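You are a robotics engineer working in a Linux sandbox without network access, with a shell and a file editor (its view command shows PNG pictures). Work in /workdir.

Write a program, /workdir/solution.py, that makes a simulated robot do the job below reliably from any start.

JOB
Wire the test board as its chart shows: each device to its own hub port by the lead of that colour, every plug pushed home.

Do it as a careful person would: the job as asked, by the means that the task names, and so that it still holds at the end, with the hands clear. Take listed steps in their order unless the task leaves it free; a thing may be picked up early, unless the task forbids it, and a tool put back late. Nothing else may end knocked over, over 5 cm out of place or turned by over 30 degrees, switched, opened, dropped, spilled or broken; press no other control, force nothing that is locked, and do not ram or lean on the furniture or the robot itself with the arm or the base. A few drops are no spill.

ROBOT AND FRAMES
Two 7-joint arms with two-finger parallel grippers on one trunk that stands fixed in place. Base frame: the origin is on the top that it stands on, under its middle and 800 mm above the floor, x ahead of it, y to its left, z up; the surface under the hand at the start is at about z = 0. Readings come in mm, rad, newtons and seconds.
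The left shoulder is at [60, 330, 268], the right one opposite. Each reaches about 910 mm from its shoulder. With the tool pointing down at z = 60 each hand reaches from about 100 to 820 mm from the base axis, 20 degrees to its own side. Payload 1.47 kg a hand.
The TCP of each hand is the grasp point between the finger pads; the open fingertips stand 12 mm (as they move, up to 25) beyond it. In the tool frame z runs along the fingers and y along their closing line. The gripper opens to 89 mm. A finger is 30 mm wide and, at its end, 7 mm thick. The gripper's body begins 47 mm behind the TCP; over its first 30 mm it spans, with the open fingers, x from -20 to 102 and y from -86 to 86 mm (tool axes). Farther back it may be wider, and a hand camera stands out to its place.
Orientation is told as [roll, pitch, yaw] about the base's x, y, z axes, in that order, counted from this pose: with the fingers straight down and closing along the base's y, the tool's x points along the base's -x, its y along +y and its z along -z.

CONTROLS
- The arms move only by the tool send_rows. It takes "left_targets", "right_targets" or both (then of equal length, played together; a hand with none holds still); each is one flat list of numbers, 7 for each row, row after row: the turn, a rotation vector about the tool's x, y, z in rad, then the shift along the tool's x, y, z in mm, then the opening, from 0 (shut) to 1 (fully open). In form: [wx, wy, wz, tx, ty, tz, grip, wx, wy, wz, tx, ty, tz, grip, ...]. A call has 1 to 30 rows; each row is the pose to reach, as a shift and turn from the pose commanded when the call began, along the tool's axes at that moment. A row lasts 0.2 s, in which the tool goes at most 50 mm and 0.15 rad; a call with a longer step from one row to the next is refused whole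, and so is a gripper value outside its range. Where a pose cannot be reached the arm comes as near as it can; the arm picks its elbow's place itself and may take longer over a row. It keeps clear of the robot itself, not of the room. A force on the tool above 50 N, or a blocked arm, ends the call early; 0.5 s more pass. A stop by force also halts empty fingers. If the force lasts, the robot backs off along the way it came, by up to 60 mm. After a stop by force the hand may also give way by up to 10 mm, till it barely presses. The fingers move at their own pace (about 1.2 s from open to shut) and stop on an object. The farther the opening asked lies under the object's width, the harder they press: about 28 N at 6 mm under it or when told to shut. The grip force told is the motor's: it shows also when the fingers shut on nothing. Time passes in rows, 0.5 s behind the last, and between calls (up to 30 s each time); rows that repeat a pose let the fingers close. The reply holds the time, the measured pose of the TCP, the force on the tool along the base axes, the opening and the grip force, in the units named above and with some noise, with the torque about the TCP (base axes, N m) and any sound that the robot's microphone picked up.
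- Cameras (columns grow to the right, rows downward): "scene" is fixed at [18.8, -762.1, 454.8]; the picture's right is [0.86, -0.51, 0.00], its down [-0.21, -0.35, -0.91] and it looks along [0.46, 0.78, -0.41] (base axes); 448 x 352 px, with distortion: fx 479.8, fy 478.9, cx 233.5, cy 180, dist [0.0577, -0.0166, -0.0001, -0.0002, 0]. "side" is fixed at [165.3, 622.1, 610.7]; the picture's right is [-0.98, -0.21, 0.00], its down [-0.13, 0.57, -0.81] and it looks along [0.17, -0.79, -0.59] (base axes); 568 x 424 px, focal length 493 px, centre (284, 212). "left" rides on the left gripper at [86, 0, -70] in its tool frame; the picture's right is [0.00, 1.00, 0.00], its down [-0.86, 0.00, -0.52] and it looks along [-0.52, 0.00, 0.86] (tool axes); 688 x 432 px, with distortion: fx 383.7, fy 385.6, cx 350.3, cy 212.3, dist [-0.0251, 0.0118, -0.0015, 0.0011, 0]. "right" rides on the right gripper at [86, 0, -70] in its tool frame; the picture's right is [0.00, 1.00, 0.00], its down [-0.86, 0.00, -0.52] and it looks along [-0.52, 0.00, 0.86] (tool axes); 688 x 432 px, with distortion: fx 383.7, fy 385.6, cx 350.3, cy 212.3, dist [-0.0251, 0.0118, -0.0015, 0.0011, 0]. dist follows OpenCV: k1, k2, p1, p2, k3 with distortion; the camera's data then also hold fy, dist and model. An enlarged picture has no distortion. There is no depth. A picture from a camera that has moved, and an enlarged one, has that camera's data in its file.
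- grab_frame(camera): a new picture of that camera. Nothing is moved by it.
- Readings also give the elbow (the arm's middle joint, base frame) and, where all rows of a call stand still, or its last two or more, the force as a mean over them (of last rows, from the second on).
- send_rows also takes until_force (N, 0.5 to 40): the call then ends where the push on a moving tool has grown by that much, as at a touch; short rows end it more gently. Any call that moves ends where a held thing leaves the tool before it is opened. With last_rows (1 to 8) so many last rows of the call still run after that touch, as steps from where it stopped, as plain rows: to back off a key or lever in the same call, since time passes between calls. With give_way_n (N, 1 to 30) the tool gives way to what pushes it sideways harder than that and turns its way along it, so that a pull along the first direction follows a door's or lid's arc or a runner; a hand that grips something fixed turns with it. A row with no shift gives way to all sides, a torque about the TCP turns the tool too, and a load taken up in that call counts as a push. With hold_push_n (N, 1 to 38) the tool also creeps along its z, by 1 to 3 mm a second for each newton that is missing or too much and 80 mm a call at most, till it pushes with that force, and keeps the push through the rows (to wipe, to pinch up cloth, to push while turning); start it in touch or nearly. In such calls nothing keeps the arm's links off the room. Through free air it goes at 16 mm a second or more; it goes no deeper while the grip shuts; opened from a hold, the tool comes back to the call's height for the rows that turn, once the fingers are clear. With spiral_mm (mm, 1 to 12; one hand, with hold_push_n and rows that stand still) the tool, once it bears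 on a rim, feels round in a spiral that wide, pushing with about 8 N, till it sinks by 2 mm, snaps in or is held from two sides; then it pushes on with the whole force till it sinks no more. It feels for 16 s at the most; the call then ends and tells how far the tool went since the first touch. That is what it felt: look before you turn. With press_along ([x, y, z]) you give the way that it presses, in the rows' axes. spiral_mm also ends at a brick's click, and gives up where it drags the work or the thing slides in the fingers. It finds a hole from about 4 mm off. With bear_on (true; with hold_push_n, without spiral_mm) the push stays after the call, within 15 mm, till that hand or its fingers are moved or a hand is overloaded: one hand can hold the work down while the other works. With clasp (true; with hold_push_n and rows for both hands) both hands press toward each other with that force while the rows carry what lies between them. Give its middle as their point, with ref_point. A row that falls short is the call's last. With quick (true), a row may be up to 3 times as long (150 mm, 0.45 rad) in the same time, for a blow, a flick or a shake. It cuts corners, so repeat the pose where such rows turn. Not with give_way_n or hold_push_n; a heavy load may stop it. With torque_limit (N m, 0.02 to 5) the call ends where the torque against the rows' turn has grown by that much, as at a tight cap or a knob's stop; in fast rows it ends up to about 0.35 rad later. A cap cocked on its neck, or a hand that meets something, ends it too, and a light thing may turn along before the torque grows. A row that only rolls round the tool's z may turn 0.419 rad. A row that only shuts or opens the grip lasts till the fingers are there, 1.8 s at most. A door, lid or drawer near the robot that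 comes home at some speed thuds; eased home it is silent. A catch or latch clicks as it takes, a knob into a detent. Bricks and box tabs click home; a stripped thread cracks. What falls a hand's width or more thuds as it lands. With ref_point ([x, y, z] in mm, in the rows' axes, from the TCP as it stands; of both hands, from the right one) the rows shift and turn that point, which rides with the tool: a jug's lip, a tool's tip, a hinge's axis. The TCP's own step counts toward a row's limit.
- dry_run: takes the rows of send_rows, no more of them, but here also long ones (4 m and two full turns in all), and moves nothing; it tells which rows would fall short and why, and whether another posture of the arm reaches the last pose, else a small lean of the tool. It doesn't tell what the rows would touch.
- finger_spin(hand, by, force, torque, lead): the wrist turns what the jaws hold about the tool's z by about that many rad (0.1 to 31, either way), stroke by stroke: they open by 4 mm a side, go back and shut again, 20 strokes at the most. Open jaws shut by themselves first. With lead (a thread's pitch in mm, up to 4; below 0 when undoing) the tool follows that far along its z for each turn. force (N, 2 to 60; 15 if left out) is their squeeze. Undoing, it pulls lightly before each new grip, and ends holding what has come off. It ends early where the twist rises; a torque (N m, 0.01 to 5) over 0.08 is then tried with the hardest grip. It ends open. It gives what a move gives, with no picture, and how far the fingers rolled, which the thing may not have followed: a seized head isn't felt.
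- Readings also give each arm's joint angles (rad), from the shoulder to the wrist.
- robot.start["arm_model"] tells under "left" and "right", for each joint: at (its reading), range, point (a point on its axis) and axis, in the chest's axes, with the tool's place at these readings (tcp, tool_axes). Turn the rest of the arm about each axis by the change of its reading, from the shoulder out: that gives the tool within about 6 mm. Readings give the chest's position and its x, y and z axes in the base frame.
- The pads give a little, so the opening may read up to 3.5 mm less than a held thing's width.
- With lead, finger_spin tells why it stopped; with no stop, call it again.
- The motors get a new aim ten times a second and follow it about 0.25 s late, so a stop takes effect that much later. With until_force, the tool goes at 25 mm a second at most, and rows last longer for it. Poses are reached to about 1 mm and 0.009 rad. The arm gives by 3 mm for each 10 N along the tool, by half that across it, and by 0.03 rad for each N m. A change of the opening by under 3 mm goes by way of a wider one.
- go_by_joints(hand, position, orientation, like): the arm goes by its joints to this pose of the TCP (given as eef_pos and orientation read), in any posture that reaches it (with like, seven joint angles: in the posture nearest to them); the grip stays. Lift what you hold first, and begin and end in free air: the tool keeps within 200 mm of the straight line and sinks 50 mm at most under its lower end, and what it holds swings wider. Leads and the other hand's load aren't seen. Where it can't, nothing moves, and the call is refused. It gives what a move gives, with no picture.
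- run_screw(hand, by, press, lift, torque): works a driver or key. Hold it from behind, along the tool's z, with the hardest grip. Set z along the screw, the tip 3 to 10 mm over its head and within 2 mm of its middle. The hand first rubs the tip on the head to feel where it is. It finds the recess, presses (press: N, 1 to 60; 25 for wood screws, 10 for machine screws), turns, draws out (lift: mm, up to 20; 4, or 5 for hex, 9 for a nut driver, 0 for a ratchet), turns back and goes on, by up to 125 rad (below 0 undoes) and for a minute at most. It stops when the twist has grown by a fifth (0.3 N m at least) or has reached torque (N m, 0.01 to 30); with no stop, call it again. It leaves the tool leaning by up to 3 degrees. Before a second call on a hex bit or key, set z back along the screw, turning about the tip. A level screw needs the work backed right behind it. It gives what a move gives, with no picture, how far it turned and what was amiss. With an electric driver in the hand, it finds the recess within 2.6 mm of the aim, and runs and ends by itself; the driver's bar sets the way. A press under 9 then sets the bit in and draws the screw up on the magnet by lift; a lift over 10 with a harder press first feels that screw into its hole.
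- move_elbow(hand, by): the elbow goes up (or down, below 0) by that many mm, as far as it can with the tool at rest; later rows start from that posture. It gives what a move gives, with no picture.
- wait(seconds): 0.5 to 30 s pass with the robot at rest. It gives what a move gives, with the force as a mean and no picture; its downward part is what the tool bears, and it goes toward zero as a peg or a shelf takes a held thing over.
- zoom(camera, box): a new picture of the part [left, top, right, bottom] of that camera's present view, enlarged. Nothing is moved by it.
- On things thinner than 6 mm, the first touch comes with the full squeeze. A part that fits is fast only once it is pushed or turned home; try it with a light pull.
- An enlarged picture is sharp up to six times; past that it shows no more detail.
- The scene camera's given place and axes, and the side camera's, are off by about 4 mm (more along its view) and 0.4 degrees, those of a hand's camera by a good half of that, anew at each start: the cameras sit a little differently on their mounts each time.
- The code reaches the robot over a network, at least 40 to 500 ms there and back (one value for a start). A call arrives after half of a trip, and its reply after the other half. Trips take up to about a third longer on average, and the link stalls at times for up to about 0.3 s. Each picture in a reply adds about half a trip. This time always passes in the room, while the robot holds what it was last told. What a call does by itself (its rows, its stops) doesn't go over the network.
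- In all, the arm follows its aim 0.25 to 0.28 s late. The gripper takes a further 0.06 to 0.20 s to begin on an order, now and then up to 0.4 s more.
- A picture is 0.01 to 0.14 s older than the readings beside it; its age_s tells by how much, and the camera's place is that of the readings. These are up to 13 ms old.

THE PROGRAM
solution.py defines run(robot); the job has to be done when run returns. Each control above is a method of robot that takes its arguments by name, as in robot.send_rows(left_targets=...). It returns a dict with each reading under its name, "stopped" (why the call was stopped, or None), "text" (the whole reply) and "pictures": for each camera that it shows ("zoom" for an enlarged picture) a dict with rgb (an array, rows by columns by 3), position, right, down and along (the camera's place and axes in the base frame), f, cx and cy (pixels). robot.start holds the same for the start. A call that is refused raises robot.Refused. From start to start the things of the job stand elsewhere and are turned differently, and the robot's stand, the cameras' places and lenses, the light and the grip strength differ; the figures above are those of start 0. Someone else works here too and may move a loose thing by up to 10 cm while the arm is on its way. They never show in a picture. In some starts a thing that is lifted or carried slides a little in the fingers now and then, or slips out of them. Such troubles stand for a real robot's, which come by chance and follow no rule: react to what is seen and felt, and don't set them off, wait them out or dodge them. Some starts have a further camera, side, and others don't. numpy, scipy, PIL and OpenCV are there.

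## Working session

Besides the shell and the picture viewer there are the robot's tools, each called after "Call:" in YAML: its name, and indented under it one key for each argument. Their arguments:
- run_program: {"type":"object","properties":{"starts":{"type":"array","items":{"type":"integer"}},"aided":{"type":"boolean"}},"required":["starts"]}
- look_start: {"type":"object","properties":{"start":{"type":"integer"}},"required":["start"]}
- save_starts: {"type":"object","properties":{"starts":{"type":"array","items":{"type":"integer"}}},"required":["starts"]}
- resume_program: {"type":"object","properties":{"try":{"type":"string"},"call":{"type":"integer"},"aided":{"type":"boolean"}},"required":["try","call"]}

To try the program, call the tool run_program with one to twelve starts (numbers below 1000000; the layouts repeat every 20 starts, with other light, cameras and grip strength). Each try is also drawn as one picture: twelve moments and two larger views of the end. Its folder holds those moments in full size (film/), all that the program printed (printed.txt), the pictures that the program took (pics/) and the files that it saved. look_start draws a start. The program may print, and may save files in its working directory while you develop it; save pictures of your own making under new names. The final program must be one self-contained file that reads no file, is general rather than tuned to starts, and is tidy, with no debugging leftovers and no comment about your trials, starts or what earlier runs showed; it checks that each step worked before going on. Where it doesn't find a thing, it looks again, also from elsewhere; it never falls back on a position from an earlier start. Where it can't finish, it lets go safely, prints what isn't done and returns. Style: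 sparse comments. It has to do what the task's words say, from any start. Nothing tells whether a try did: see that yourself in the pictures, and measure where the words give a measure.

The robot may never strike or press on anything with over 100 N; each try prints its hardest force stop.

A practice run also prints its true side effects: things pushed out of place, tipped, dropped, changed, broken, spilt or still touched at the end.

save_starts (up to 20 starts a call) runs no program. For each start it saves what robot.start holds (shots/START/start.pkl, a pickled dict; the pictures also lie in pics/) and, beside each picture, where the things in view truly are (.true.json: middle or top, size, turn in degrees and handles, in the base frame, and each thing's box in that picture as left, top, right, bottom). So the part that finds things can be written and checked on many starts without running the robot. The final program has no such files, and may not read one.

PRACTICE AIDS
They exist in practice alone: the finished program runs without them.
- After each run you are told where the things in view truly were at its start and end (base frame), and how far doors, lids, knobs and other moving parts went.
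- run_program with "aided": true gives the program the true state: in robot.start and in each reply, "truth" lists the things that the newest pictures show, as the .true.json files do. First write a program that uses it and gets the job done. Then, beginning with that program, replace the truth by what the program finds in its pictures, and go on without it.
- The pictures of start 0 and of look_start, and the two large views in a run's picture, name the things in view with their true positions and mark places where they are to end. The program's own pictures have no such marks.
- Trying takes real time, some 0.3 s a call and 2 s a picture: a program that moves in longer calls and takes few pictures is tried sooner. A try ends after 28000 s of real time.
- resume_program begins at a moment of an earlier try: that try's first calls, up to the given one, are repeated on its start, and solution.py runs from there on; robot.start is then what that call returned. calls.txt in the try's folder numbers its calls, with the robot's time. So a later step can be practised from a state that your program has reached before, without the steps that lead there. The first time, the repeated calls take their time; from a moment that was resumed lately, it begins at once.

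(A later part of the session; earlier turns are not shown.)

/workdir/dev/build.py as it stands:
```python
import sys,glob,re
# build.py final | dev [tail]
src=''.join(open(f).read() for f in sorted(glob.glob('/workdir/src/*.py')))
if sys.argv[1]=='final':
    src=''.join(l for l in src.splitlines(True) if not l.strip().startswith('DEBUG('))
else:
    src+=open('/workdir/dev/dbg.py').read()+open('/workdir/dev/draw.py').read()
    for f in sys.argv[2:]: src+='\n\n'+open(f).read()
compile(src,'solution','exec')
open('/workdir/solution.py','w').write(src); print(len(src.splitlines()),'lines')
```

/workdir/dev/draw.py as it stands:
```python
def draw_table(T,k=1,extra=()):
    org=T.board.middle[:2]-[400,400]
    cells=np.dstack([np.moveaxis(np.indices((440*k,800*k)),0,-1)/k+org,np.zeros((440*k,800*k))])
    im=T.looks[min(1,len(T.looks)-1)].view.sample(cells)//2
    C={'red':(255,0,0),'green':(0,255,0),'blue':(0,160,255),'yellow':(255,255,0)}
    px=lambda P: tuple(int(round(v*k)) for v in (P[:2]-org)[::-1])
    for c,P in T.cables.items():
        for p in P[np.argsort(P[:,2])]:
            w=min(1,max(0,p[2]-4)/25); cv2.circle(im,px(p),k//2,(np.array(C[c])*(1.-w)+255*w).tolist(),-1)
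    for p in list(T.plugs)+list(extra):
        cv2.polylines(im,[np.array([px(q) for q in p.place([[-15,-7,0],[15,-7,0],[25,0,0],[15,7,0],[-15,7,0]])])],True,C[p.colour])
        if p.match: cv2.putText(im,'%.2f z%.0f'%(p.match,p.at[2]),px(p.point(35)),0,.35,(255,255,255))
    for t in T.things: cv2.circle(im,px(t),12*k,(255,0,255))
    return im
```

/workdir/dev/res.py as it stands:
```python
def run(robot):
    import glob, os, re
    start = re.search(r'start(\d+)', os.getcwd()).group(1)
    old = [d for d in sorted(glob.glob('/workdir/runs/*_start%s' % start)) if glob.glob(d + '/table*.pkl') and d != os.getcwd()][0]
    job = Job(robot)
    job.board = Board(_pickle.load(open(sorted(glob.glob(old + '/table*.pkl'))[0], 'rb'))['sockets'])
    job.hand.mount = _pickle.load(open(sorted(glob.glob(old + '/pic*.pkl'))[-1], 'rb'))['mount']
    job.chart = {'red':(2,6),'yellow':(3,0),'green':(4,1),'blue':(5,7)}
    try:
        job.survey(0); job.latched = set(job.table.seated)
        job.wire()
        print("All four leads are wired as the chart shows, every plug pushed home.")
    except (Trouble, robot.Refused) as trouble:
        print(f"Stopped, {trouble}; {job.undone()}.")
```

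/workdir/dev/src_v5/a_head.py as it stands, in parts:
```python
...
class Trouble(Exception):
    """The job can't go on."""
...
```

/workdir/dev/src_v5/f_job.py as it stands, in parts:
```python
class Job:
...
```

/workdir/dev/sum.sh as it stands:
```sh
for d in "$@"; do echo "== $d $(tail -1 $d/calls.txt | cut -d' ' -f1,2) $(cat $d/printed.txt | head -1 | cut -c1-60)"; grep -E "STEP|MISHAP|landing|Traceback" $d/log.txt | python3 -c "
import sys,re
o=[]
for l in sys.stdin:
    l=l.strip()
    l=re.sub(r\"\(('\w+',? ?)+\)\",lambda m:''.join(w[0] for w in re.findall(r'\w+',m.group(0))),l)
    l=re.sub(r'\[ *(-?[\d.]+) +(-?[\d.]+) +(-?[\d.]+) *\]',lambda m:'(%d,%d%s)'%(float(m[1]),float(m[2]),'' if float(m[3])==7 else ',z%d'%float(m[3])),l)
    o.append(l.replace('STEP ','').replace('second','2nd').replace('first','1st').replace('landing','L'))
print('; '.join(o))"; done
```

View /workdir/v/a.png

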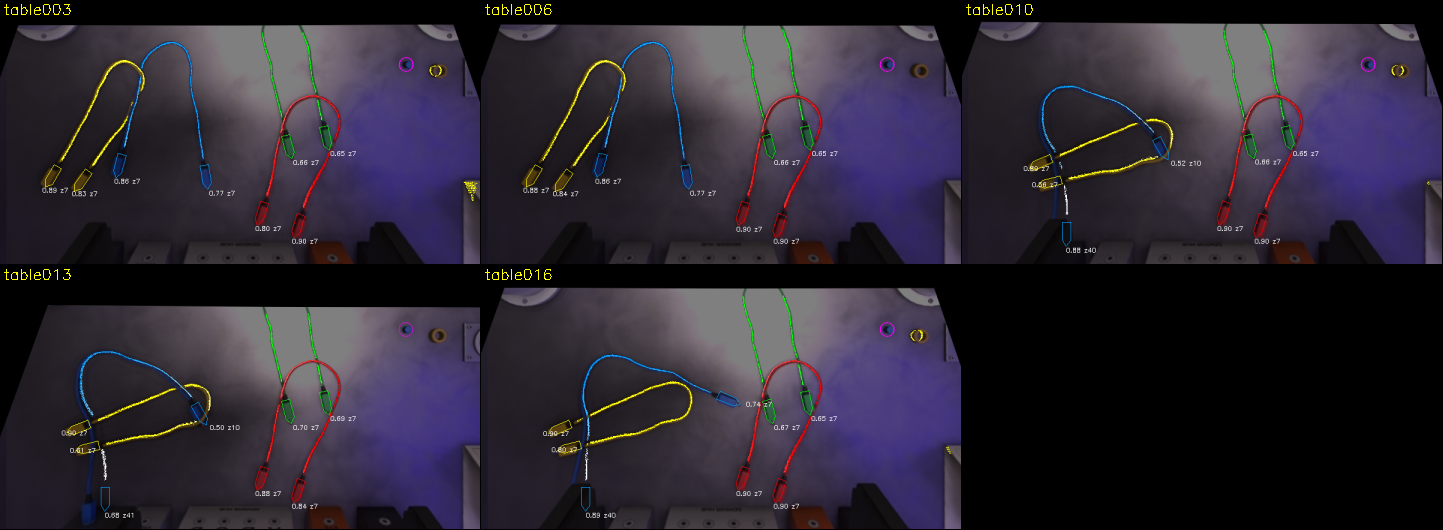

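```bash
cd /workdir; cat > dev/x4.py <<'E'
_look = Job.look_closely
_N = [0]
def _forced(self, plug):
    close = _look(self, plug)
    _N[0] += 1
    if _N[0] in (1, 3):
        close.match = .4
    if _N[0] == 5:
        raise Trouble("test over")
    return close
Job.look_closely = _forced
E
python3 dev/build.py dev dev/res.py dev/x4.py; grep -n 'grab' runs/020_start317/calls.txt | sed -n '9,13p'; bash dev/sum.sh runs/020_start317 runs/020_start2160
```

```text
1307 lines
20:20 29.4 s grab_frame
22:22 33.7 s grab_frame
24:24 35.5 s grab_frame
26:26 37.3 s grab_frame
30:30 45.7 s grab_frame
== runs/020_start317 221 580.1 All four leads are wired as the chart shows, every plug push
1st brgy (384,-173); aside yellow (285,-200) (349,-384); 1st brgy (384,-173); L 5 (344,-287) -0.6; 2nd b (305,-259); 1st rgy (420,33); L 6 (344,-3) 0.7; 2nd r (324,-10); 1st gy (275,68); L 4 (345,77) 0.55; 2nd g (325,78); 1st y (353,-384); L 3 (345,167) 0.75; 2nd y (340,166)
== runs/020_start2160 239 616.4 All four leads are wired as the chart shows, every plug push
1st brgy (341,-155); aside yellow (386,-277) (386,-385); 1st brgy (341,-155); aside yellow (397,-215) (397,-335); 1st brgy (341,-155); L 7 (353,-133) 0.53; 2nd b (330,-139); 1st rgy (342,-37); L 6 (343,-3) 0.7; 2nd r (332,-23); 1st gy (336,162); L 4 (343,77) 0.55; 2nd g (319,67); 1st y (382,-384); L 3 (343,167) 0.75; 2nd y (343,168)
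```

Call:
resume_program:
  try: "020_start317"
  call: 20

```text
start 317: the program ran to its end; ended at 263 s after 100 calls; force stops 0; side effects: none; picture: runs/022_start317/film.png
truly, at the start (base frame, mm): green lead middle [144.0, 66.0, 3.0]; green plug middle [257.0, 130.0, 7.0], turned -75.0 degrees; green plug middle [274.0, 68.0, 7.0], turned -75.0 degrees; red lead middle [291.0, 31.0, 3.0]; red plug middle [407.0, 97.0, 7.0], turned -79.0 degrees; red plug middle [419.0, 34.0, 7.0], turned -79.0 degrees; blue lead middle [263.0, -222.0, 3.0]; blue plug middle [346.0, -122.0, 7.0], turned -56.0 degrees; blue plug middle [384.0, -174.0, 7.0], turned -55.0 degrees; yellow lead middle [153.0, -195.0, 4.0]; yellow plug middle [267.0, -132.0, 7.0], turned -76.0 degrees; yellow plug middle [284.0, -200.0, 7.0], turned -78.0 degrees; blue chip capsule middle [162.0, 215.0, 6.0], turned 180.0 degrees; brass ballast ring middle [172.0, 265.0, 6.0], turned 180.0 degrees
truly, at the end (base frame, mm): green lead middle [144.0, 66.0, 3.0]; green plug middle [257.0, 130.0, 7.0], turned -75.0 degrees; green plug middle [274.0, 68.0, 7.0], turned -75.0 degrees; red lead middle [291.0, 31.0, 3.0]; red plug middle [407.0, 97.0, 7.0], turned -79.0 degrees; red plug middle [419.0, 34.0, 7.0], turned -79.0 degrees; blue lead middle [326.0, -207.0, 31.0]; blue plug middle [439.0, -285.0, 40.0], turned 15.0 degrees; blue plug middle [438.0, -117.0, 41.0], turned -90.0 degrees; yellow lead middle [212.0, -288.0, 3.0]; yellow plug middle [273.0, -134.0, 7.0], turned -39.0 degrees; yellow plug middle [354.0, -383.0, 7.0], turned -117.0 degrees; blue chip capsule middle [162.0, 215.0, 6.0], turned 180.0 degrees; brass ballast ring middle [172.0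, 265.0, 6.0], turned 180.0 degrees; carrier leaflet middle [449.0, 520.0, 133.0], turned -90.0 degrees; red funnel insert middle [230.0, 445.0, 14.0], turned 180.0 degrees
Stopped, test over; not wired for certain: red, yellow, green.
```

```bash
cd /workdir; bash dev/sum.sh runs/022_start317; python3 dev/build.py final; python3 - <<'E'
import ast,re
s=open('/workdir/solution.py').read()
t=ast.parse(s)
names=[n.name for n in ast.walk(t) if isinstance(n,(ast.FunctionDef,ast.ClassDef))]
names+=[x.id for n in t.body if isinstance(n,ast.Assign) for tg in n.targets for x in ast.walk(tg) if isinstance(x,ast.Name)]
print([n for n in names if len(re.findall(r'\b'+n+r'\b',s))<2])
print([l for l in s.splitlines() if '#' in l])
E
grep -n 'DEBUG\|truth\|pickle\|open(' solution.py; sed -n '/^class Job/,$p' solution.py | sed -n '1,140p'
```

```text
== runs/022_start317 120 263.0 Stopped, test over; not wired for certain: red, yellow, gree
1st brgy (385,-173); aside yellow (285,-200) (349,-384); 1st brgy (384,-173); L 5 (344,-287) -0.6; 2nd b (306,-260); MISHAP the plug has to be laid flat 1st; 2nd b (307,-263); 1st rgy (420,33)
1210 lines
[]
['# A plug, along its axis from the middle of its body.', '# Places of the camera before the sockets: gap, side, height, the side that it looks toward, and its lift.', '# Room that a waiting plug needs beside a wired lead, and how far out the two plugs of a waiting lead are laid.', '# How much may lie in the way of the fingers, from a clean grasp to a last resort.', '# Heights of a held plug with how far it has gone back (and across), as its lead is peeled off and laid down.', '    # Violet glare takes the warmth out of what lies in it.', '    # Green on a violet table has a blue fringe.', '        # Where a cable runs under another, it is seen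 to end.', '        # The wrist has more room to the right, so a reversed hand stops short of a half turn that way.', '        # A lead lies flattest when it bends the way that it did before.', '    # Carried well across its partner, the plug folds the loop open and away from a thing that stands in it.', "    # A plug within a wired lead's arc is drawn out backward.", '        # A plug that is propped up on something fits the flat shape badly.']
class Job:
    def __init__(self, robot):
        self.robot, self.hand = robot, Hand(robot, "right")
        self.board = self.chart = self.table = None
        self.latched, self.pressed = set(), set()
        self.misses, self.moved_aside, self.drawn_out = [], collections.Counter(), collections.Counter()

    def get_ready(self):
        left = Hand(self.robot, "left")
        left.follow([(np.r_[min(left.at[0], 380), left.at[1], 390], left.axes), (LEFT_PARKED, tool_axes())])
        self.hand.move(np.r_[RIGHT_HOME[0], np.clip(self.hand.at[1], -400, -150), RIGHT_HOME[2]], tool_axes())
        if abs(self.hand.joints[-1] - RIGHT_POSTURE[-1]) > np.pi:
            self.hand.take_posture(RIGHT_POSTURE)

    def find_board(self):
        """Finds the sockets and calibrates the hand's camera on them; gives the views that it took."""
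        hand = self.hand
        for x, y, z in ((180, -80, 330), (170, 30, 380), (200, -170, 390), (150, -60, 430)):
            views = [hand.look(np.array([x, y, z], float), np.array([x + 275, y, USUAL_SOCKET_HEIGHT]))]
            sockets = find_socket_row(views[0])
            if len(sockets) < 2 * len(COLOURS):
                continue
            board = Board(sockets)
            for gap, side, z, toward, lift in BOARD_STATIONS:
                views.append(hand.look(board.point(gap, side, z), board.point(0, toward, USUAL_SOCKET_HEIGHT), lift))
            for _ in range(2):
                sockets, mount, counts, miss = adjust(views, sockets, hand.mount)
                hand.mount = mount if miss < 1 else hand.mount
            if counts.min() >= 3 and miss < .5:
                self.board = Board(sockets)
                return [view.remounted(mount) for view in views]
        raise Trouble("the board's sockets weren't found")

    def learn_chart(self, face_views):
        board = self.board
        for gap, side, z in ((255, 0, 370), (290, 40, 390), (225, -30, 340), (255, 70, 330)):
            view = self.hand.look(board.point(gap, side, z), board.point(-95, side / 2, 240), .15)
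            try:
                self.chart = read_chart(view, face_views, board.sockets)
                return
            except Trouble as trouble:
                reason = trouble
        raise reason

    def survey(self, attempt):
        """Looks at the table from three places, which differ from attempt to attempt."""
        hand, board = self.hand, self.board
        back, aside = SURVEY_SHIFTS[attempt % len(SURVEY_SHIFTS)]
        looks, seated = [], {}
        for gap, side, pitch in SURVEY_STATIONS[::1 if board.side(hand.at) < 0 else -1]:
            station = board.point(gap + back, side + aside, 370)
            hand.move(station, tool_axes(0., pitch, board.yaw), opening=FULL_OPENING, rest=1)
            looks.append(ColourView(hand.picture(), hand.width))
            if side == 0 and (abs(hand.joints[2]) > .6 or abs(hand.joints[0] - RIGHT_POSTURE[0]) > .8):
                hand.take_posture(RIGHT_POSTURE)
        for colour, pair in self.chart.items():
            for socket in pair:
                home = board.home(colour, socket)
                plug = fit_plug(looks, home, flat=False)
                along, aside, above = home.axes @ (plug.at - home.at)
                in_place = -11 < along < 5 and abs(aside) < 4 and abs(above) < 7
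                if in_place and plug.match > (0 if socket in self.latched else .4):
                    seated[socket] = plug
                if socket not in seated or along + above / 2 < (-4.5 if socket in self.pressed else -2.6):
                    self.latched.discard(socket)
        self.table = Table(looks, board, seated)

    def missed(self, plug):
        return sum(other.colour == plug.colour and level_distance(other.at, plug.at) < 15 for other in self.misses)

    def in_reach(self, ways, attempt):
        """The first of these grasps that the hand reaches, or None; each attempt begins with another."""
        first = attempt % max(len(ways), 1)
        return next((grasp for grasp in ways[first:] + ways[:first]
                     if self.hand.reaches([(grasp.above + 60 * UP, grasp.axes), (grasp.at, grasp.axes)])), None)

    def choose(self, plugs, tolerance):
        """The grasp for the handiest of these plugs, or None."""
        def bother(plug):
            side = self.board.side(plug.at)
            return (2 * self.missed(plug) + (plug.at[2] > HALF_WIDTH) + self.board.spanned(self.table.arcs, plug.at, 10)
                    + (-abs(side) / 20 if self.table.snares(plug.colour) else side / 500))

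        for plug in sorted(plugs, key=bother):
            if self.missed(plug) < 2 + tolerance // 20:
                grasp = self.in_reach(grasps(self.table, plug, tolerance), self.missed(plug))
                if grasp:
                    return grasp
        return None

    def guarded(self, path, step=20., limit=4.):
        """Goes along the path unless something is in the way or holds the lead back."""
        if not self.hand.follow(path, step, until_force=limit) and np.linalg.norm(self.hand.at - path[-1][0]) > 3.5:
            self.latched.clear()
            raise Mishap("the hand was stopped")

    def holds(self, plug):
        return -2.5 < self.hand.width - plug.width < 1.3

    def look_closely(self, plug):
        close = fit_plug([ColourView(self.hand.picture(), self.hand.width)], plug)
        if close.match < .25 or np.linalg.norm(close.at - plug.at) > 6:
            raise Mishap("the plug isn't where it was seen")
        return close if plug.at[2] < 30 else Plug(plug.colour, close.at, plug.yaw, match=close.match)

    def take(self, grasp):
        hand, plug = self.hand, grasp.plug
        self.misses.append(plug)
        approach = [(grasp.above + 60 * UP, grasp.axes), (grasp.above, grasp.axes)]
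        if not hand.follow(approach, opening=grasp.opening, rest=2):
            raise Mishap("the plug is out of reach")
        made = grasp if plug.behind else grasp.of(self.look_closely(plug))
        hand.move(made.at + 50 * UP, made.axes)
        self.guarded([(made.at + 12 * UP, made.axes)], step=5., limit=3.)
        hand.trust_reading()
        self.guarded([(made.at, made.axes)], step=4., limit=3.)
        hand.grip(0.)
        if not self.holds(plug):
            hand.grip(grasp.opening)
            raise Mishap("the plug isn't held")
        grasp.offset += np.array([heading(made.yaw), np.zeros(3), UP]) @ (hand.at - made.at)
        # A plug that is propped up on something fits the flat shape badly.
        grasp.tilted = made.plug.match < .55
        return grasp

    def let_go(self):
        hand = self.hand
        hand.move(hand.at, opening=hand.opening)
        hand.grip(max(hand.opening, 24.))
        back = self.board.inward * (self.board.gap(hand.at) < 30)
        hand.follow([(hand.aim - 3 * back, hand.aim_axes), (hand.aim - 6 * back + 70 * UP, hand.aim_axes)], step=20.)

    def raised(self):
        """The hand's pose lifted over the seated plugs and clear of the devices."""
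        hand = self.hand
        at = hand.aim + max(CARRY - hand.aim[2], 0.) * UP
        return at - max(0., 50 - self.board.gap(at)) * self.board.inward, hand.aim_axes

    def lay_down(self, grasp, place):
        """Sets what is held down at that place, or where the hand is if something holds it back."""
```

Call:
run_program:
  starts: [401,402,404,405,406,407,408,410,411,414,415,419]

```text
start 401: the program ran to its end; ended at 606 s after 240 calls; force stops 0; side effects: none; picture: runs/023_start401/film.png
truly, at the start (base frame, mm): green lead middle [272.0, 147.0, 3.0]; green plug middle [395.0, 191.0, 7.0], turned -84.0 degrees; green plug middle [401.0, 127.0, 7.0], turned -84.0 degrees; red lead middle [224.0, -32.0, 3.0]; red plug middle [331.0, 43.0, 7.0], turned -69.0 degrees; red plug middle [354.0, -16.0, 7.0], turned -69.0 degrees; blue lead middle [216.0, -133.0, 3.0]; blue plug middle [345.0, -114.0, 7.0], turned -96.0 degrees; blue plug middle [339.0, -178.0, 7.0], turned -96.0 degrees; yellow lead middle [221.0, -325.0, 3.0]; yellow plug middle [329.0, -251.0, 7.0], turned -69.0 degrees; yellow plug middle [351.0, -311.0, 7.0], turned -69.0 degrees; blue chip capsule middle [162.0, 215.0, 6.0], turned 180.0 degrees; brass ballast ring middle [172.0, 265.0, 6.0], turned 180.0 degrees
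truly, at the end (base frame, mm): green lead middle [330.0, 12.0, 29.0]; green plug middle [439.0, -79.0, 40.0], turned -90.0 degrees; green plug middle [439.0, 80.0, 40.0], turned -63.0 degrees; red lead middle [322.0, -102.0, 21.0]; red plug middle [439.0, -3.0, 40.0], turned -90.0 degrees; red plug middle [438.0, -200.0, 41.0], turned -90.0 degrees; blue lead middle [320.0, -201.0, 18.0]; blue plug middle [439.0, -117.0, 40.0], turned -90.0 degrees; blue plug middle [439.0, -285.0, 40.0], turned -90.0 degrees; yellow lead middle [323.0, 52.0, 21.0]; yellow plug middle [439.0, 165.0, 40.0], turned -90.0 degrees; yellow plug middle [439.0, -41.0, 40.0], turned -90.0 degrees; carrier leaflet middle [449.0, 520.0, 133.0], turned -90.0 degrees; red funnel insert middle [230.0, 445.0, 14.0], turned 180.0 degrees; numbered carrier body middle [168.0, 442.0, 15.0], turned -160.0 degrees; ribbed carrier foot middle [197.0, 510.0, 9.0], turned 180.0 degrees
All four leads are wired as the chart shows, every plug pushed home.

start 402: the program ran to its end; ended at 692 s after 241 calls; force stops 0; side effects: none; picture: runs/023_start402/film.png
truly, at the start (base frame, mm): green lead middle [236.0, 179.0, 3.0]; green plug middle [362.0, 143.0, 7.0], turned -120.0 degrees; green plug middle [330.0, 88.0, 7.0], turned -120.0 degrees; red lead middle [215.0, 0.0, 3.0]; red plug middle [345.0, 18.0, 7.0], turned -96.0 degrees; red plug middle [338.0, -45.0, 7.0], turned -96.0 degrees; blue lead middle [279.0, -129.0, 3.0]; blue plug middle [404.0, -95.0, 7.0], turned -89.0 degrees; blue plug middle [406.0, -159.0, 7.0], turned -89.0 degrees; yellow lead middle [194.0, -312.0, 3.0]; yellow plug middle [294.0, -228.0, 7.0], turned -64.0 degrees; yellow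 plug middle [322.0, -286.0, 7.0], turned -64.0 degrees; blue chip capsule middle [162.0, 215.0, 6.0], turned -180.0 degrees; brass ballast ring middle [172.0, 265.0, 6.0], turned 180.0 degrees
truly, at the end (base frame, mm): green lead middle [329.0, 12.0, 29.0]; green plug middle [438.0, -79.0, 41.0], turned -91.0 degrees; green plug middle [439.0, 80.0, 40.0], turned 11.0 degrees; red lead middle [321.0, -102.0, 20.0]; red plug middle [439.0, -3.0, 40.0], turned -90.0 degrees; red plug middle [439.0, -200.0, 40.0], turned -90.0 degrees; blue lead middle [320.0, -201.0, 18.0]; blue plug middle [439.0, -117.0, 40.0], turned -90.0 degrees; blue plug middle [439.0, -285.0, 40.0], turned -90.0 degrees; yellow lead middle [323.0, 51.0, 22.0]; yellow plug middle [438.0, 165.0, 41.0], turned -89.0 degrees; yellow plug middle [439.0, -41.0, 40.0], turned -90.0 degrees; carrier leaflet middle [449.0, 520.0, 133.0], turned -90.0 degrees; red funnel insert middle [230.0, 445.0, 14.0], turned 180.0 degrees; numbered carrier body middle [168.0, 442.0, 15.0], turned -160.0 degrees; ribbed carrier foot middle [197.0, 510.0, 9.0], turned 180.0 degrees
All four leads are wired as the chart shows, every plug pushed home.

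start 404: the program ran to its end; ended at 599 s after 240 calls; force stops 0; side effects: none; picture: runs/023_start404/film.png
truly, at the start (base frame, mm): green lead middle [214.0, 157.0, 3.0]; green plug middle [344.0, 148.0, 7.0], turned -108.0 degrees; green plug middle [324.0, 88.0, 7.0], turned -108.0 degrees; red lead middle [212.0, -9.0, 3.0]; red plug middle [332.0, 41.0, 7.0], turned -82.0 degrees; red plug middle [342.0, -22.0, 7.0], turned -82.0 degrees; blue lead middle [290.0, -170.0, 3.0]; blue plug middle [388.0, -84.0, 7.0], turned -63.0 degrees; blue plug middle [417.0, -141.0, 7.0], turned -63.0 degrees; yellow lead middle [204.0, -228.0, 4.0]; yellow plug middle [333.0, -229.0, 7.0], turned -105.0 degrees; yellow plug middle [319.0, -293.0, 7.0], turned -105.0 degrees
truly, at the end (base frame, mm): green lead middle [329.0, 12.0, 29.0]; green plug middle [439.0, -79.0, 40.0], turned -90.0 degrees; green plug middle [439.0, 80.0, 40.0], turned 16.0 degrees; red lead middle [321.0, -102.0, 20.0]; red plug middle [439.0, -3.0, 41.0], turned -90.0 degrees; red plug middle [438.0, -200.0, 40.0], turned -90.0 degrees; blue lead middle [319.0, -201.0, 18.0]; blue plug middle [439.0, -117.0, 40.0], turned -90.0 degrees; blue plug middle [439.0, -285.0, 40.0], turned -90.0 degrees; yellow lead middle [324.0, 52.0, 21.0]; yellow plug middle [439.0, 165.0, 40.0], turned -90.0 degrees; yellow plug middle [439.0, -41.0, 40.0], turned -90.0 degrees; carrier leaflet middle [449.0, 520.0, 133.0], turned -90.0 degrees
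All four leads are wired as the chart shows, every plug pushed home.

start 405: the program ran to its end; ended at 629 s after 239 calls; force stops 0; side effects: none; picture: runs/023_start405/film.png
truly, at the start (base frame, mm): green lead middle [273.0, 91.0, 4.0]; green plug middle [369.0, 180.0, 7.0], turned -63.0 degrees; green plug middle [399.0, 123.0, 7.0], turned -61.0 degrees; red lead middle [261.0, 51.0, 4.0]; red plug middle [391.0, 65.0, 8.0], turned -100.0 degrees; red plug middle [381.0, 0.0, 7.0], turned -97.0 degrees; blue lead middle [228.0, -78.0, 3.0]; blue plug middle [357.0, -93.0, 7.0], turned -111.0 degrees; blue plug middle [334.0, -153.0, 7.0], turned -111.0 degrees; yellow lead middle [188.0, -228.0, 3.0]; yellow plug middle [317.0, -212.0, 7.0], turned -97.0 degrees; yellow plug middle [309.0, -276.0, 7.0], turned -97.0 degrees; blue chip capsule middle [162.0, 215.0, 6.0], turned -180.0 degrees; brass ballast ring middle [172.0, 265.0, 6.0], turned 180.0 degrees
truly, at the end (base frame, mm): green lead middle [318.0, 4.0, 21.0]; green plug middle [439.0, 80.0, 40.0], turned -90.0 degrees; green plug middle [439.0, -79.0, 40.0], turned -22.0 degrees; red lead middle [322.0, -101.0, 19.0]; red plug middle [438.0, -3.0, 41.0], turned -89.0 degrees; red plug middle [439.0, -200.0, 40.0], turned -90.0 degrees; blue lead middle [320.0, -201.0, 17.0]; blue plug middle [439.0, -117.0, 40.0], turned -90.0 degrees; blue plug middle [439.0, -285.0, 40.0], turned -90.0 degrees; yellow lead middle [322.0, 59.0, 24.0]; yellow plug middle [439.0, 165.0, 40.0], turned -90.0 degrees; yellow plug middle [439.0, -41.0, 40.0], turned -90.0 degrees; carrier leaflet middle [449.0, 520.0, 133.0], turned -90.0 degrees; red funnel insert middle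 [230.0, 445.0, 14.0], turned 180.0 degrees; numbered carrier body middle [168.0, 442.0, 15.0], turned -160.0 degrees; ribbed carrier foot middle [197.0, 510.0, 9.0], turned -180.0 degrees
All four leads are wired as the chart shows, every plug pushed home.

start 406: the program ran to its end; ended at 616 s after 239 calls; force stops 0; side effects: none; picture: runs/023_start406/film.png
truly, at the start (base frame, mm): green lead middle [225.0, 190.0, 3.0]; green plug middle [355.0, 186.0, 7.0], turned -106.0 degrees; green plug middle [337.0, 124.0, 7.0], turned -106.0 degrees; red lead middle [248.0, -23.0, 3.0]; red plug middle [374.0, 10.0, 7.0], turned -89.0 degrees; red plug middle [375.0, -54.0, 7.0], turned -89.0 degrees; blue lead middle [258.0, -134.0, 3.0]; blue plug middle [387.0, -113.0, 7.0], turned -95.0 degrees; blue plug middle [381.0, -177.0, 7.0], turned -95.0 degrees; yellow lead middle [215.0, -254.0, 3.0]; yellow plug middle [341.0, -221.0, 7.0], turned -89.0 degrees; yellow plug middle [342.0, -285.0, 7.0], turned -89.0 degrees; blue chip capsule middle [162.0, 215.0, 6.0], turned 180.0 degrees
truly, at the end (base frame, mm): green lead middle [329.0, 11.0, 29.0]; green plug middle [439.0, -79.0, 40.0], turned -90.0 degrees; green plug middle [439.0, 80.0, 40.0], turned -70.0 degrees; red lead middle [321.0, -102.0, 19.0]; red plug middle [439.0, -3.0, 40.0], turned -90.0 degrees; red plug middle [438.0, -200.0, 40.0], turned -91.0 degrees; blue lead middle [319.0, -201.0, 17.0]; blue plug middle [439.0, -117.0, 40.0], turned -90.0 degrees; blue plug middle [438.0, -285.0, 39.0], turned -90.0 degrees; yellow lead middle [323.0, 51.0, 21.0]; yellow plug middle [439.0, 165.0, 40.0], turned -90.0 degrees; yellow plug middle [439.0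, -41.0, 40.0], turned -90.0 degrees; carrier leaflet middle [449.0, 520.0, 133.0], turned -90.0 degrees; red funnel insert middle [230.0, 445.0, 14.0], turned 180.0 degrees; numbered carrier body middle [168.0, 442.0, 15.0], turned -160.0 degrees; ribbed carrier foot middle [197.0, 510.0, 9.0], turned 180.0 degrees
All four leads are wired as the chart shows, every plug pushed home.

start 407: the program ran to its end; ended at 648 s after 240 calls; force stops 0; side effects: none; picture: runs/023_start407/film.png
truly, at the start (base frame, mm): green lead middle [238.0, 77.0, 3.0]; green plug middle [341.0, 158.0, 7.0], turned -66.0 degrees; green plug middle [367.0, 99.0, 7.0], turned -66.0 degrees; red lead middle [259.0, -12.0, 3.0]; red plug middle [384.0, 28.0, 7.0], turned -87.0 degrees; red plug middle [388.0, -36.0, 7.0], turned -87.0 degrees; blue lead middle [235.0, -119.0, 3.0]; blue plug middle [359.0, -79.0, 7.0], turned -86.0 degrees; blue plug middle [363.0, -143.0, 7.0], turned -86.0 degrees; yellow lead middle [179.0, -217.0, 3.0]; yellow plug middle [309.0, -227.0, 7.0], turned -109.0 degrees; yellow plug middle [289.0, -288.0, 7.0], turned -109.0 degrees; blue chip capsule middle [162.0, 215.0, 6.0], turned 180.0 degrees
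truly, at the end (base frame, mm): green lead middle [318.0, 0.0, 20.0]; green plug middle [439.0, 80.0, 40.0], turned -90.0 degrees; green plug middle [439.0, -79.0, 40.0], turned -90.0 degrees; red lead middle [322.0, -102.0, 20.0]; red plug middle [439.0, -3.0, 40.0], turned -90.0 degrees; red plug middle [438.0, -200.0, 40.0], turned -90.0 degrees; blue lead middle [319.0, -201.0, 18.0]; blue plug middle [439.0, -117.0, 40.0], turned -90.0 degrees; blue plug middle [439.0, -285.0, 40.0], turned -90.0 degrees; yellow lead middle [323.0, 60.0, 22.0]; yellow plug middle [439.0, 165.0, 40.0], turned -90.0 degrees; yellow plug middle [439.0, -41.0, 40.0], turned -90.0 degrees; carrier leaflet middle [449.0, 520.0, 133.0], turned -90.0 degrees; red funnel insert middle [230.0, 445.0, 14.0], turned 180.0 degrees; numbered carrier body middle [168.0, 442.0, 15.0], turned -160.0 degrees; ribbed carrier foot middle [197.0, 510.0, 9.0], turned 180.0 degrees
All four leads are wired as the chart shows, every plug pushed home.

start 408: the program ran to its end; ended at 605 s after 239 calls; force stops 0; side effects: none; picture: runs/023_start408/film.png
truly, at the start (base frame, mm): green lead middle [233.0, 56.0, 3.0]; green plug middle [331.0, 141.0, 7.0], turned -63.0 degrees; green plug middle [360.0, 84.0, 7.0], turned -63.0 degrees; red lead middle [275.0, -42.0, 3.0]; red plug middle [392.0, 17.0, 7.0], turned -78.0 degrees; red plug middle [406.0, -46.0, 7.0], turned -78.0 degrees; blue lead middle [234.0, -199.0, 5.0]; blue plug middle [332.0, -111.0, 7.0], turned -59.0 degrees; blue plug middle [360.0, -170.0, 7.0], turned -62.0 degrees; yellow lead middle [275.0, -271.0, 3.0]; yellow plug middle [404.0, -254.0, 7.0], turned -96.0 degrees; yellow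 plug middle [398.0, -317.0, 7.0], turned -94.0 degrees; blue chip capsule middle [162.0, 215.0, 6.0], turned 180.0 degrees; brass ballast ring middle [172.0, 265.0, 6.0], turned 180.0 degrees
truly, at the end (base frame, mm): green lead middle [318.0, 0.0, 19.0]; green plug middle [439.0, 80.0, 40.0], turned -90.0 degrees; green plug middle [439.0, -79.0, 40.0], turned -90.0 degrees; red lead middle [322.0, -102.0, 19.0]; red plug middle [439.0, -3.0, 40.0], turned -90.0 degrees; red plug middle [439.0, -200.0, 40.0], turned -90.0 degrees; blue lead middle [319.0, -201.0, 17.0]; blue plug middle [439.0, -117.0, 40.0], turned -90.0 degrees; blue plug middle [438.0, -285.0, 39.0], turned -90.0 degrees; yellow lead middle [322.0, 59.0, 22.0]; yellow plug middle [438.0, 165.0, 41.0], turned -90.0 degrees; yellow plug middle [438.0, -41.0, 39.0], turned -90.0 degrees; carrier leaflet middle [449.0, 520.0, 133.0], turned -90.0 degrees; red funnel insert middle [230.0, 445.0, 14.0], turned 180.0 degrees; numbered carrier body middle [168.0, 442.0, 15.0], turned -160.0 degrees; ribbed carrier foot middle [197.0, 510.0, 9.0], turned 180.0 degrees
All four leads are wired as the chart shows, every plug pushed home.

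start 410: the program ran to its end; ended at 651 s after 241 calls; force stops 0; side effects: none; picture: runs/023_start410/film.png
truly, at the start (base frame, mm): green lead middle [201.0, 180.0, 3.0]; green plug middle [332.0, 186.0, 7.0], turned -102.0 degrees; green plug middle [319.0, 123.0, 7.0], turned -102.0 degrees; red lead middle [251.0, -23.0, 3.0]; red plug middle [378.0, 5.0, 7.0], turned -92.0 degrees; red plug middle [376.0, -59.0, 7.0], turned -92.0 degrees; blue lead middle [243.0, -137.0, 3.0]; blue plug middle [372.0, -121.0, 7.0], turned -97.0 degrees; blue plug middle [365.0, -184.0, 7.0], turned -97.0 degrees; yellow lead middle [232.0, -297.0, 3.0]; yellow plug middle [358.0, -266.0, 7.0], turned -90.0 degrees; yellow plug middle [358.0, -330.0, 7.0], turned -90.0 degrees; blue chip capsule middle [161.0, 210.0, 6.0], turned -176.0 degrees
truly, at the end (base frame, mm): green lead middle [329.0, 11.0, 29.0]; green plug middle [439.0, -79.0, 40.0], turned -90.0 degrees; green plug middle [439.0, 80.0, 40.0], turned 66.0 degrees; red lead middle [321.0, -102.0, 22.0]; red plug middle [438.0, -3.0, 41.0], turned -90.0 degrees; red plug middle [438.0, -200.0, 41.0], turned -90.0 degrees; blue lead middle [319.0, -201.0, 18.0]; blue plug middle [439.0, -117.0, 40.0], turned -90.0 degrees; blue plug middle [439.0, -285.0, 40.0], turned -90.0 degrees; yellow lead middle [324.0, 51.0, 22.0]; yellow plug middle [439.0, 165.0, 40.0], turned -90.0 degrees; yellow plug middle [439.0, -41.0, 40.0], turned -90.0 degrees; carrier leaflet middle [449.0, 520.0, 133.0], turned -90.0 degrees; red funnel insert middle [230.0, 445.0, 14.0], turned 180.0 degrees; numbered carrier body middle [168.0, 442.0, 15.0], turned -160.0 degrees; ribbed carrier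 foot middle [197.0, 510.0, 9.0], turned 180.0 degrees
All four leads are wired as the chart shows, every plug pushed home.

start 411: the program ran to its end; ended at 605 s after 240 calls; force stops 0; side effects: none; picture: runs/023_start411/film.png
truly, at the start (base frame, mm): green lead middle [217.0, 178.0, 3.0]; green plug middle [353.0, 176.0, 7.0], turned -120.0 degrees; green plug middle [321.0, 121.0, 7.0], turned -120.0 degrees; red lead middle [240.0, -14.0, 3.0]; red plug middle [346.0, 63.0, 7.0], turned -68.0 degrees; red plug middle [370.0, 4.0, 7.0], turned -68.0 degrees; blue lead middle [246.0, -133.0, 3.0]; blue plug middle [370.0, -94.0, 7.0], turned -86.0 degrees; blue plug middle [375.0, -158.0, 7.0], turned -86.0 degrees; yellow lead middle [244.0, -228.0, 3.0]; yellow plug middle [375.0, -231.0, 7.0], turned -106.0 degrees; yellow plug middle [357.0, -292.0, 7.0], turned -106.0 degrees; blue chip capsule middle [162.0, 215.0, 6.0], turned 180.0 degrees
truly, at the end (base frame, mm): green lead middle [329.0, 16.0, 28.0]; green plug middle [439.0, -79.0, 40.0], turned -90.0 degrees; green plug middle [438.0, 80.0, 41.0], turned 179.0 degrees; red lead middle [322.0, -102.0, 20.0]; red plug middle [439.0, -3.0, 40.0], turned -90.0 degrees; red plug middle [439.0, -200.0, 40.0], turned -90.0 degrees; blue lead middle [319.0, -201.0, 18.0]; blue plug middle [439.0, -117.0, 40.0], turned -90.0 degrees; blue plug middle [438.0, -285.0, 40.0], turned -90.0 degrees; yellow lead middle [323.0, 55.0, 22.0]; yellow plug middle [439.0, 165.0, 40.0], turned -90.0 degrees; yellow plug middle [439.0, -41.0, 40.0], turned -90.0 degrees; carrier leaflet middle [449.0, 520.0, 133.0], turned -90.0 degrees; red funnel insert middle [230.0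, 445.0, 14.0], turned 180.0 degrees
All four leads are wired as the chart shows, every plug pushed home.

start 414: the program ran to its end; ended at 690 s after 241 calls; force stops 0; side effects: none; picture: runs/023_start414/film.png
truly, at the start (base frame, mm): green lead middle [169.0, -29.0, 3.0]; green plug middle [288.0, 25.0, 7.0], turned -80.0 degrees; green plug middle [299.0, -39.0, 7.0], turned -80.0 degrees; red lead middle [269.0, -93.0, 3.0]; red plug middle [404.0, -88.0, 7.0], turned -115.0 degrees; red plug middle [377.0, -146.0, 7.0], turned -115.0 degrees; blue lead middle [197.0, -258.0, 4.0]; blue plug middle [309.0, -200.0, 7.0], turned -80.0 degrees; blue plug middle [335.0, -273.0, 7.0], turned -83.0 degrees; yellow lead middle [210.0, -301.0, 4.0]; yellow plug middle [334.0, -340.0, 7.0], turned -123.0 degrees; yellow plug middle [300.0, -394.0, 7.0], turned -119.0 degrees
truly, at the end (base frame, mm): green lead middle [319.0, -99.0, 19.0]; green plug middle [439.0, -20.0, 40.0], turned -90.0 degrees; green plug middle [438.0, -179.0, 41.0], turned -90.0 degrees; red lead middle [323.0, -211.0, 18.0]; red plug middle [438.0, -103.0, 40.0], turned -89.0 degrees; red plug middle [439.0, -300.0, 40.0], turned -90.0 degrees; blue lead middle [320.0, -307.0, 17.0]; blue plug middle [439.0, -217.0, 40.0], turned -90.0 degrees; blue plug middle [439.0, -385.0, 40.0], turned -90.0 degrees; yellow lead middle [323.0, -40.0, 22.0]; yellow plug middle [439.0, 65.0, 40.0], turned -90.0 degrees; yellow plug middle [439.0, -141.0, 40.0], turned -90.0 degrees; carrier leaflet middle [449.0, 420.0, 133.0], turned -90.0 degrees
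All four leads are wired as the chart shows, every plug pushed home.

start 415: the program ran to its end; ended at 616 s after 239 calls; force stops 0; side effects: none; picture: runs/023_start415/film.png
truly, at the start (base frame, mm): green lead middle [235.0, 134.0, 3.0]; green plug middle [353.0, 190.0, 7.0], turned -79.0 degrees; green plug middle [365.0, 127.0, 7.0], turned -79.0 degrees; red lead middle [281.0, 19.0, 3.0]; red plug middle [411.0, 35.0, 7.0], turned -97.0 degrees; red plug middle [403.0, -28.0, 7.0], turned -97.0 degrees; blue lead middle [222.0, -83.0, 3.0]; blue plug middle [353.0, -83.0, 7.0], turned -104.0 degrees; blue plug middle [337.0, -145.0, 7.0], turned -104.0 degrees; yellow lead middle [214.0, -270.0, 3.0]; yellow plug middle [338.0, -231.0, 7.0], turned -86.0 degrees; yellow plug middle [342.0, -295.0, 7.0], turned -86.0 degrees; blue chip capsule middle [162.0, 215.0, 6.0], turned 180.0 degrees
truly, at the end (base frame, mm): green lead middle [329.0, 12.0, 29.0]; green plug middle [439.0, -79.0, 40.0], turned -90.0 degrees; green plug middle [439.0, 80.0, 40.0], turned -168.0 degrees; red lead middle [321.0, -102.0, 20.0]; red plug middle [439.0, -3.0, 40.0], turned -90.0 degrees; red plug middle [439.0, -200.0, 40.0], turned -90.0 degrees; blue lead middle [320.0, -201.0, 18.0]; blue plug middle [439.0, -117.0, 40.0], turned -90.0 degrees; blue plug middle [439.0, -285.0, 40.0], turned -90.0 degrees; yellow lead middle [323.0, 51.0, 21.0]; yellow plug middle [439.0, 165.0, 40.0], turned -90.0 degrees; yellow plug middle [439.0, -41.0, 40.0], turned -90.0 degrees; carrier leaflet middle [449.0, 520.0, 133.0], turned -90.0 degrees
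All four leads are wired as the chart shows, every plug pushed home.

start 419: the program ran to its end; ended at 615 s after 240 calls; force stops 0; side effects: none; picture: runs/023_start419/film.png
truly, at the start (base frame, mm): green lead middle [185.0, 246.0, 3.0]; green plug middle [312.0, 213.0, 7.0], turned -119.0 degrees; green plug middle [281.0, 157.0, 7.0], turned -119.0 degrees; red lead middle [272.0, 55.0, 3.0]; red plug middle [383.0, 125.0, 7.0], turned -72.0 degrees; red plug middle [402.0, 64.0, 7.0], turned -72.0 degrees; blue lead middle [236.0, -43.0, 3.0]; blue plug middle [359.0, 0.0, 7.0], turned -85.0 degrees; blue plug middle [365.0, -64.0, 7.0], turned -85.0 degrees; yellow lead middle [213.0, -171.0, 3.0]; yellow plug middle [343.0, -173.0, 7.0], turned -105.0 degrees; yellow plug middle [326.0, -235.0, 7.0], turned -105.0 degrees; blue chip capsule middle [162.0, 265.0, 6.0], turned -180.0 degrees; brass ballast ring middle [172.0, 315.0, 6.0], turned 180.0 degrees
truly, at the end (base frame, mm): green lead middle [329.0, 61.0, 29.0]; green plug middle [438.0, -29.0, 41.0], turned -91.0 degrees; green plug middle [439.0, 130.0, 40.0], turned -27.0 degrees; red lead middle [321.0, -52.0, 19.0]; red plug middle [437.0, 47.0, 40.0], turned -90.0 degrees; red plug middle [438.0, -150.0, 39.0], turned -90.0 degrees; blue lead middle [319.0, -151.0, 17.0]; blue plug middle [439.0, -67.0, 40.0], turned -90.0 degrees; blue plug middle [439.0, -235.0, 39.0], turned -90.0 degrees; yellow lead middle [323.0, 102.0, 21.0]; yellow plug middle [439.0, 215.0, 40.0], turned -90.0 degrees; yellow plug middle [438.0, 9.0, 39.0], turned -90.0 degrees; carrier leaflet middle [449.0, 570.0, 133.0], turned -90.0 degrees; red funnel insert middle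 [230.0, 495.0, 14.0], turned 180.0 degrees; brass ballast ring middle [172.0, 315.0, 6.0], turned 180.0 degrees
All four leads are wired as the chart shows, every plug pushed home.
```

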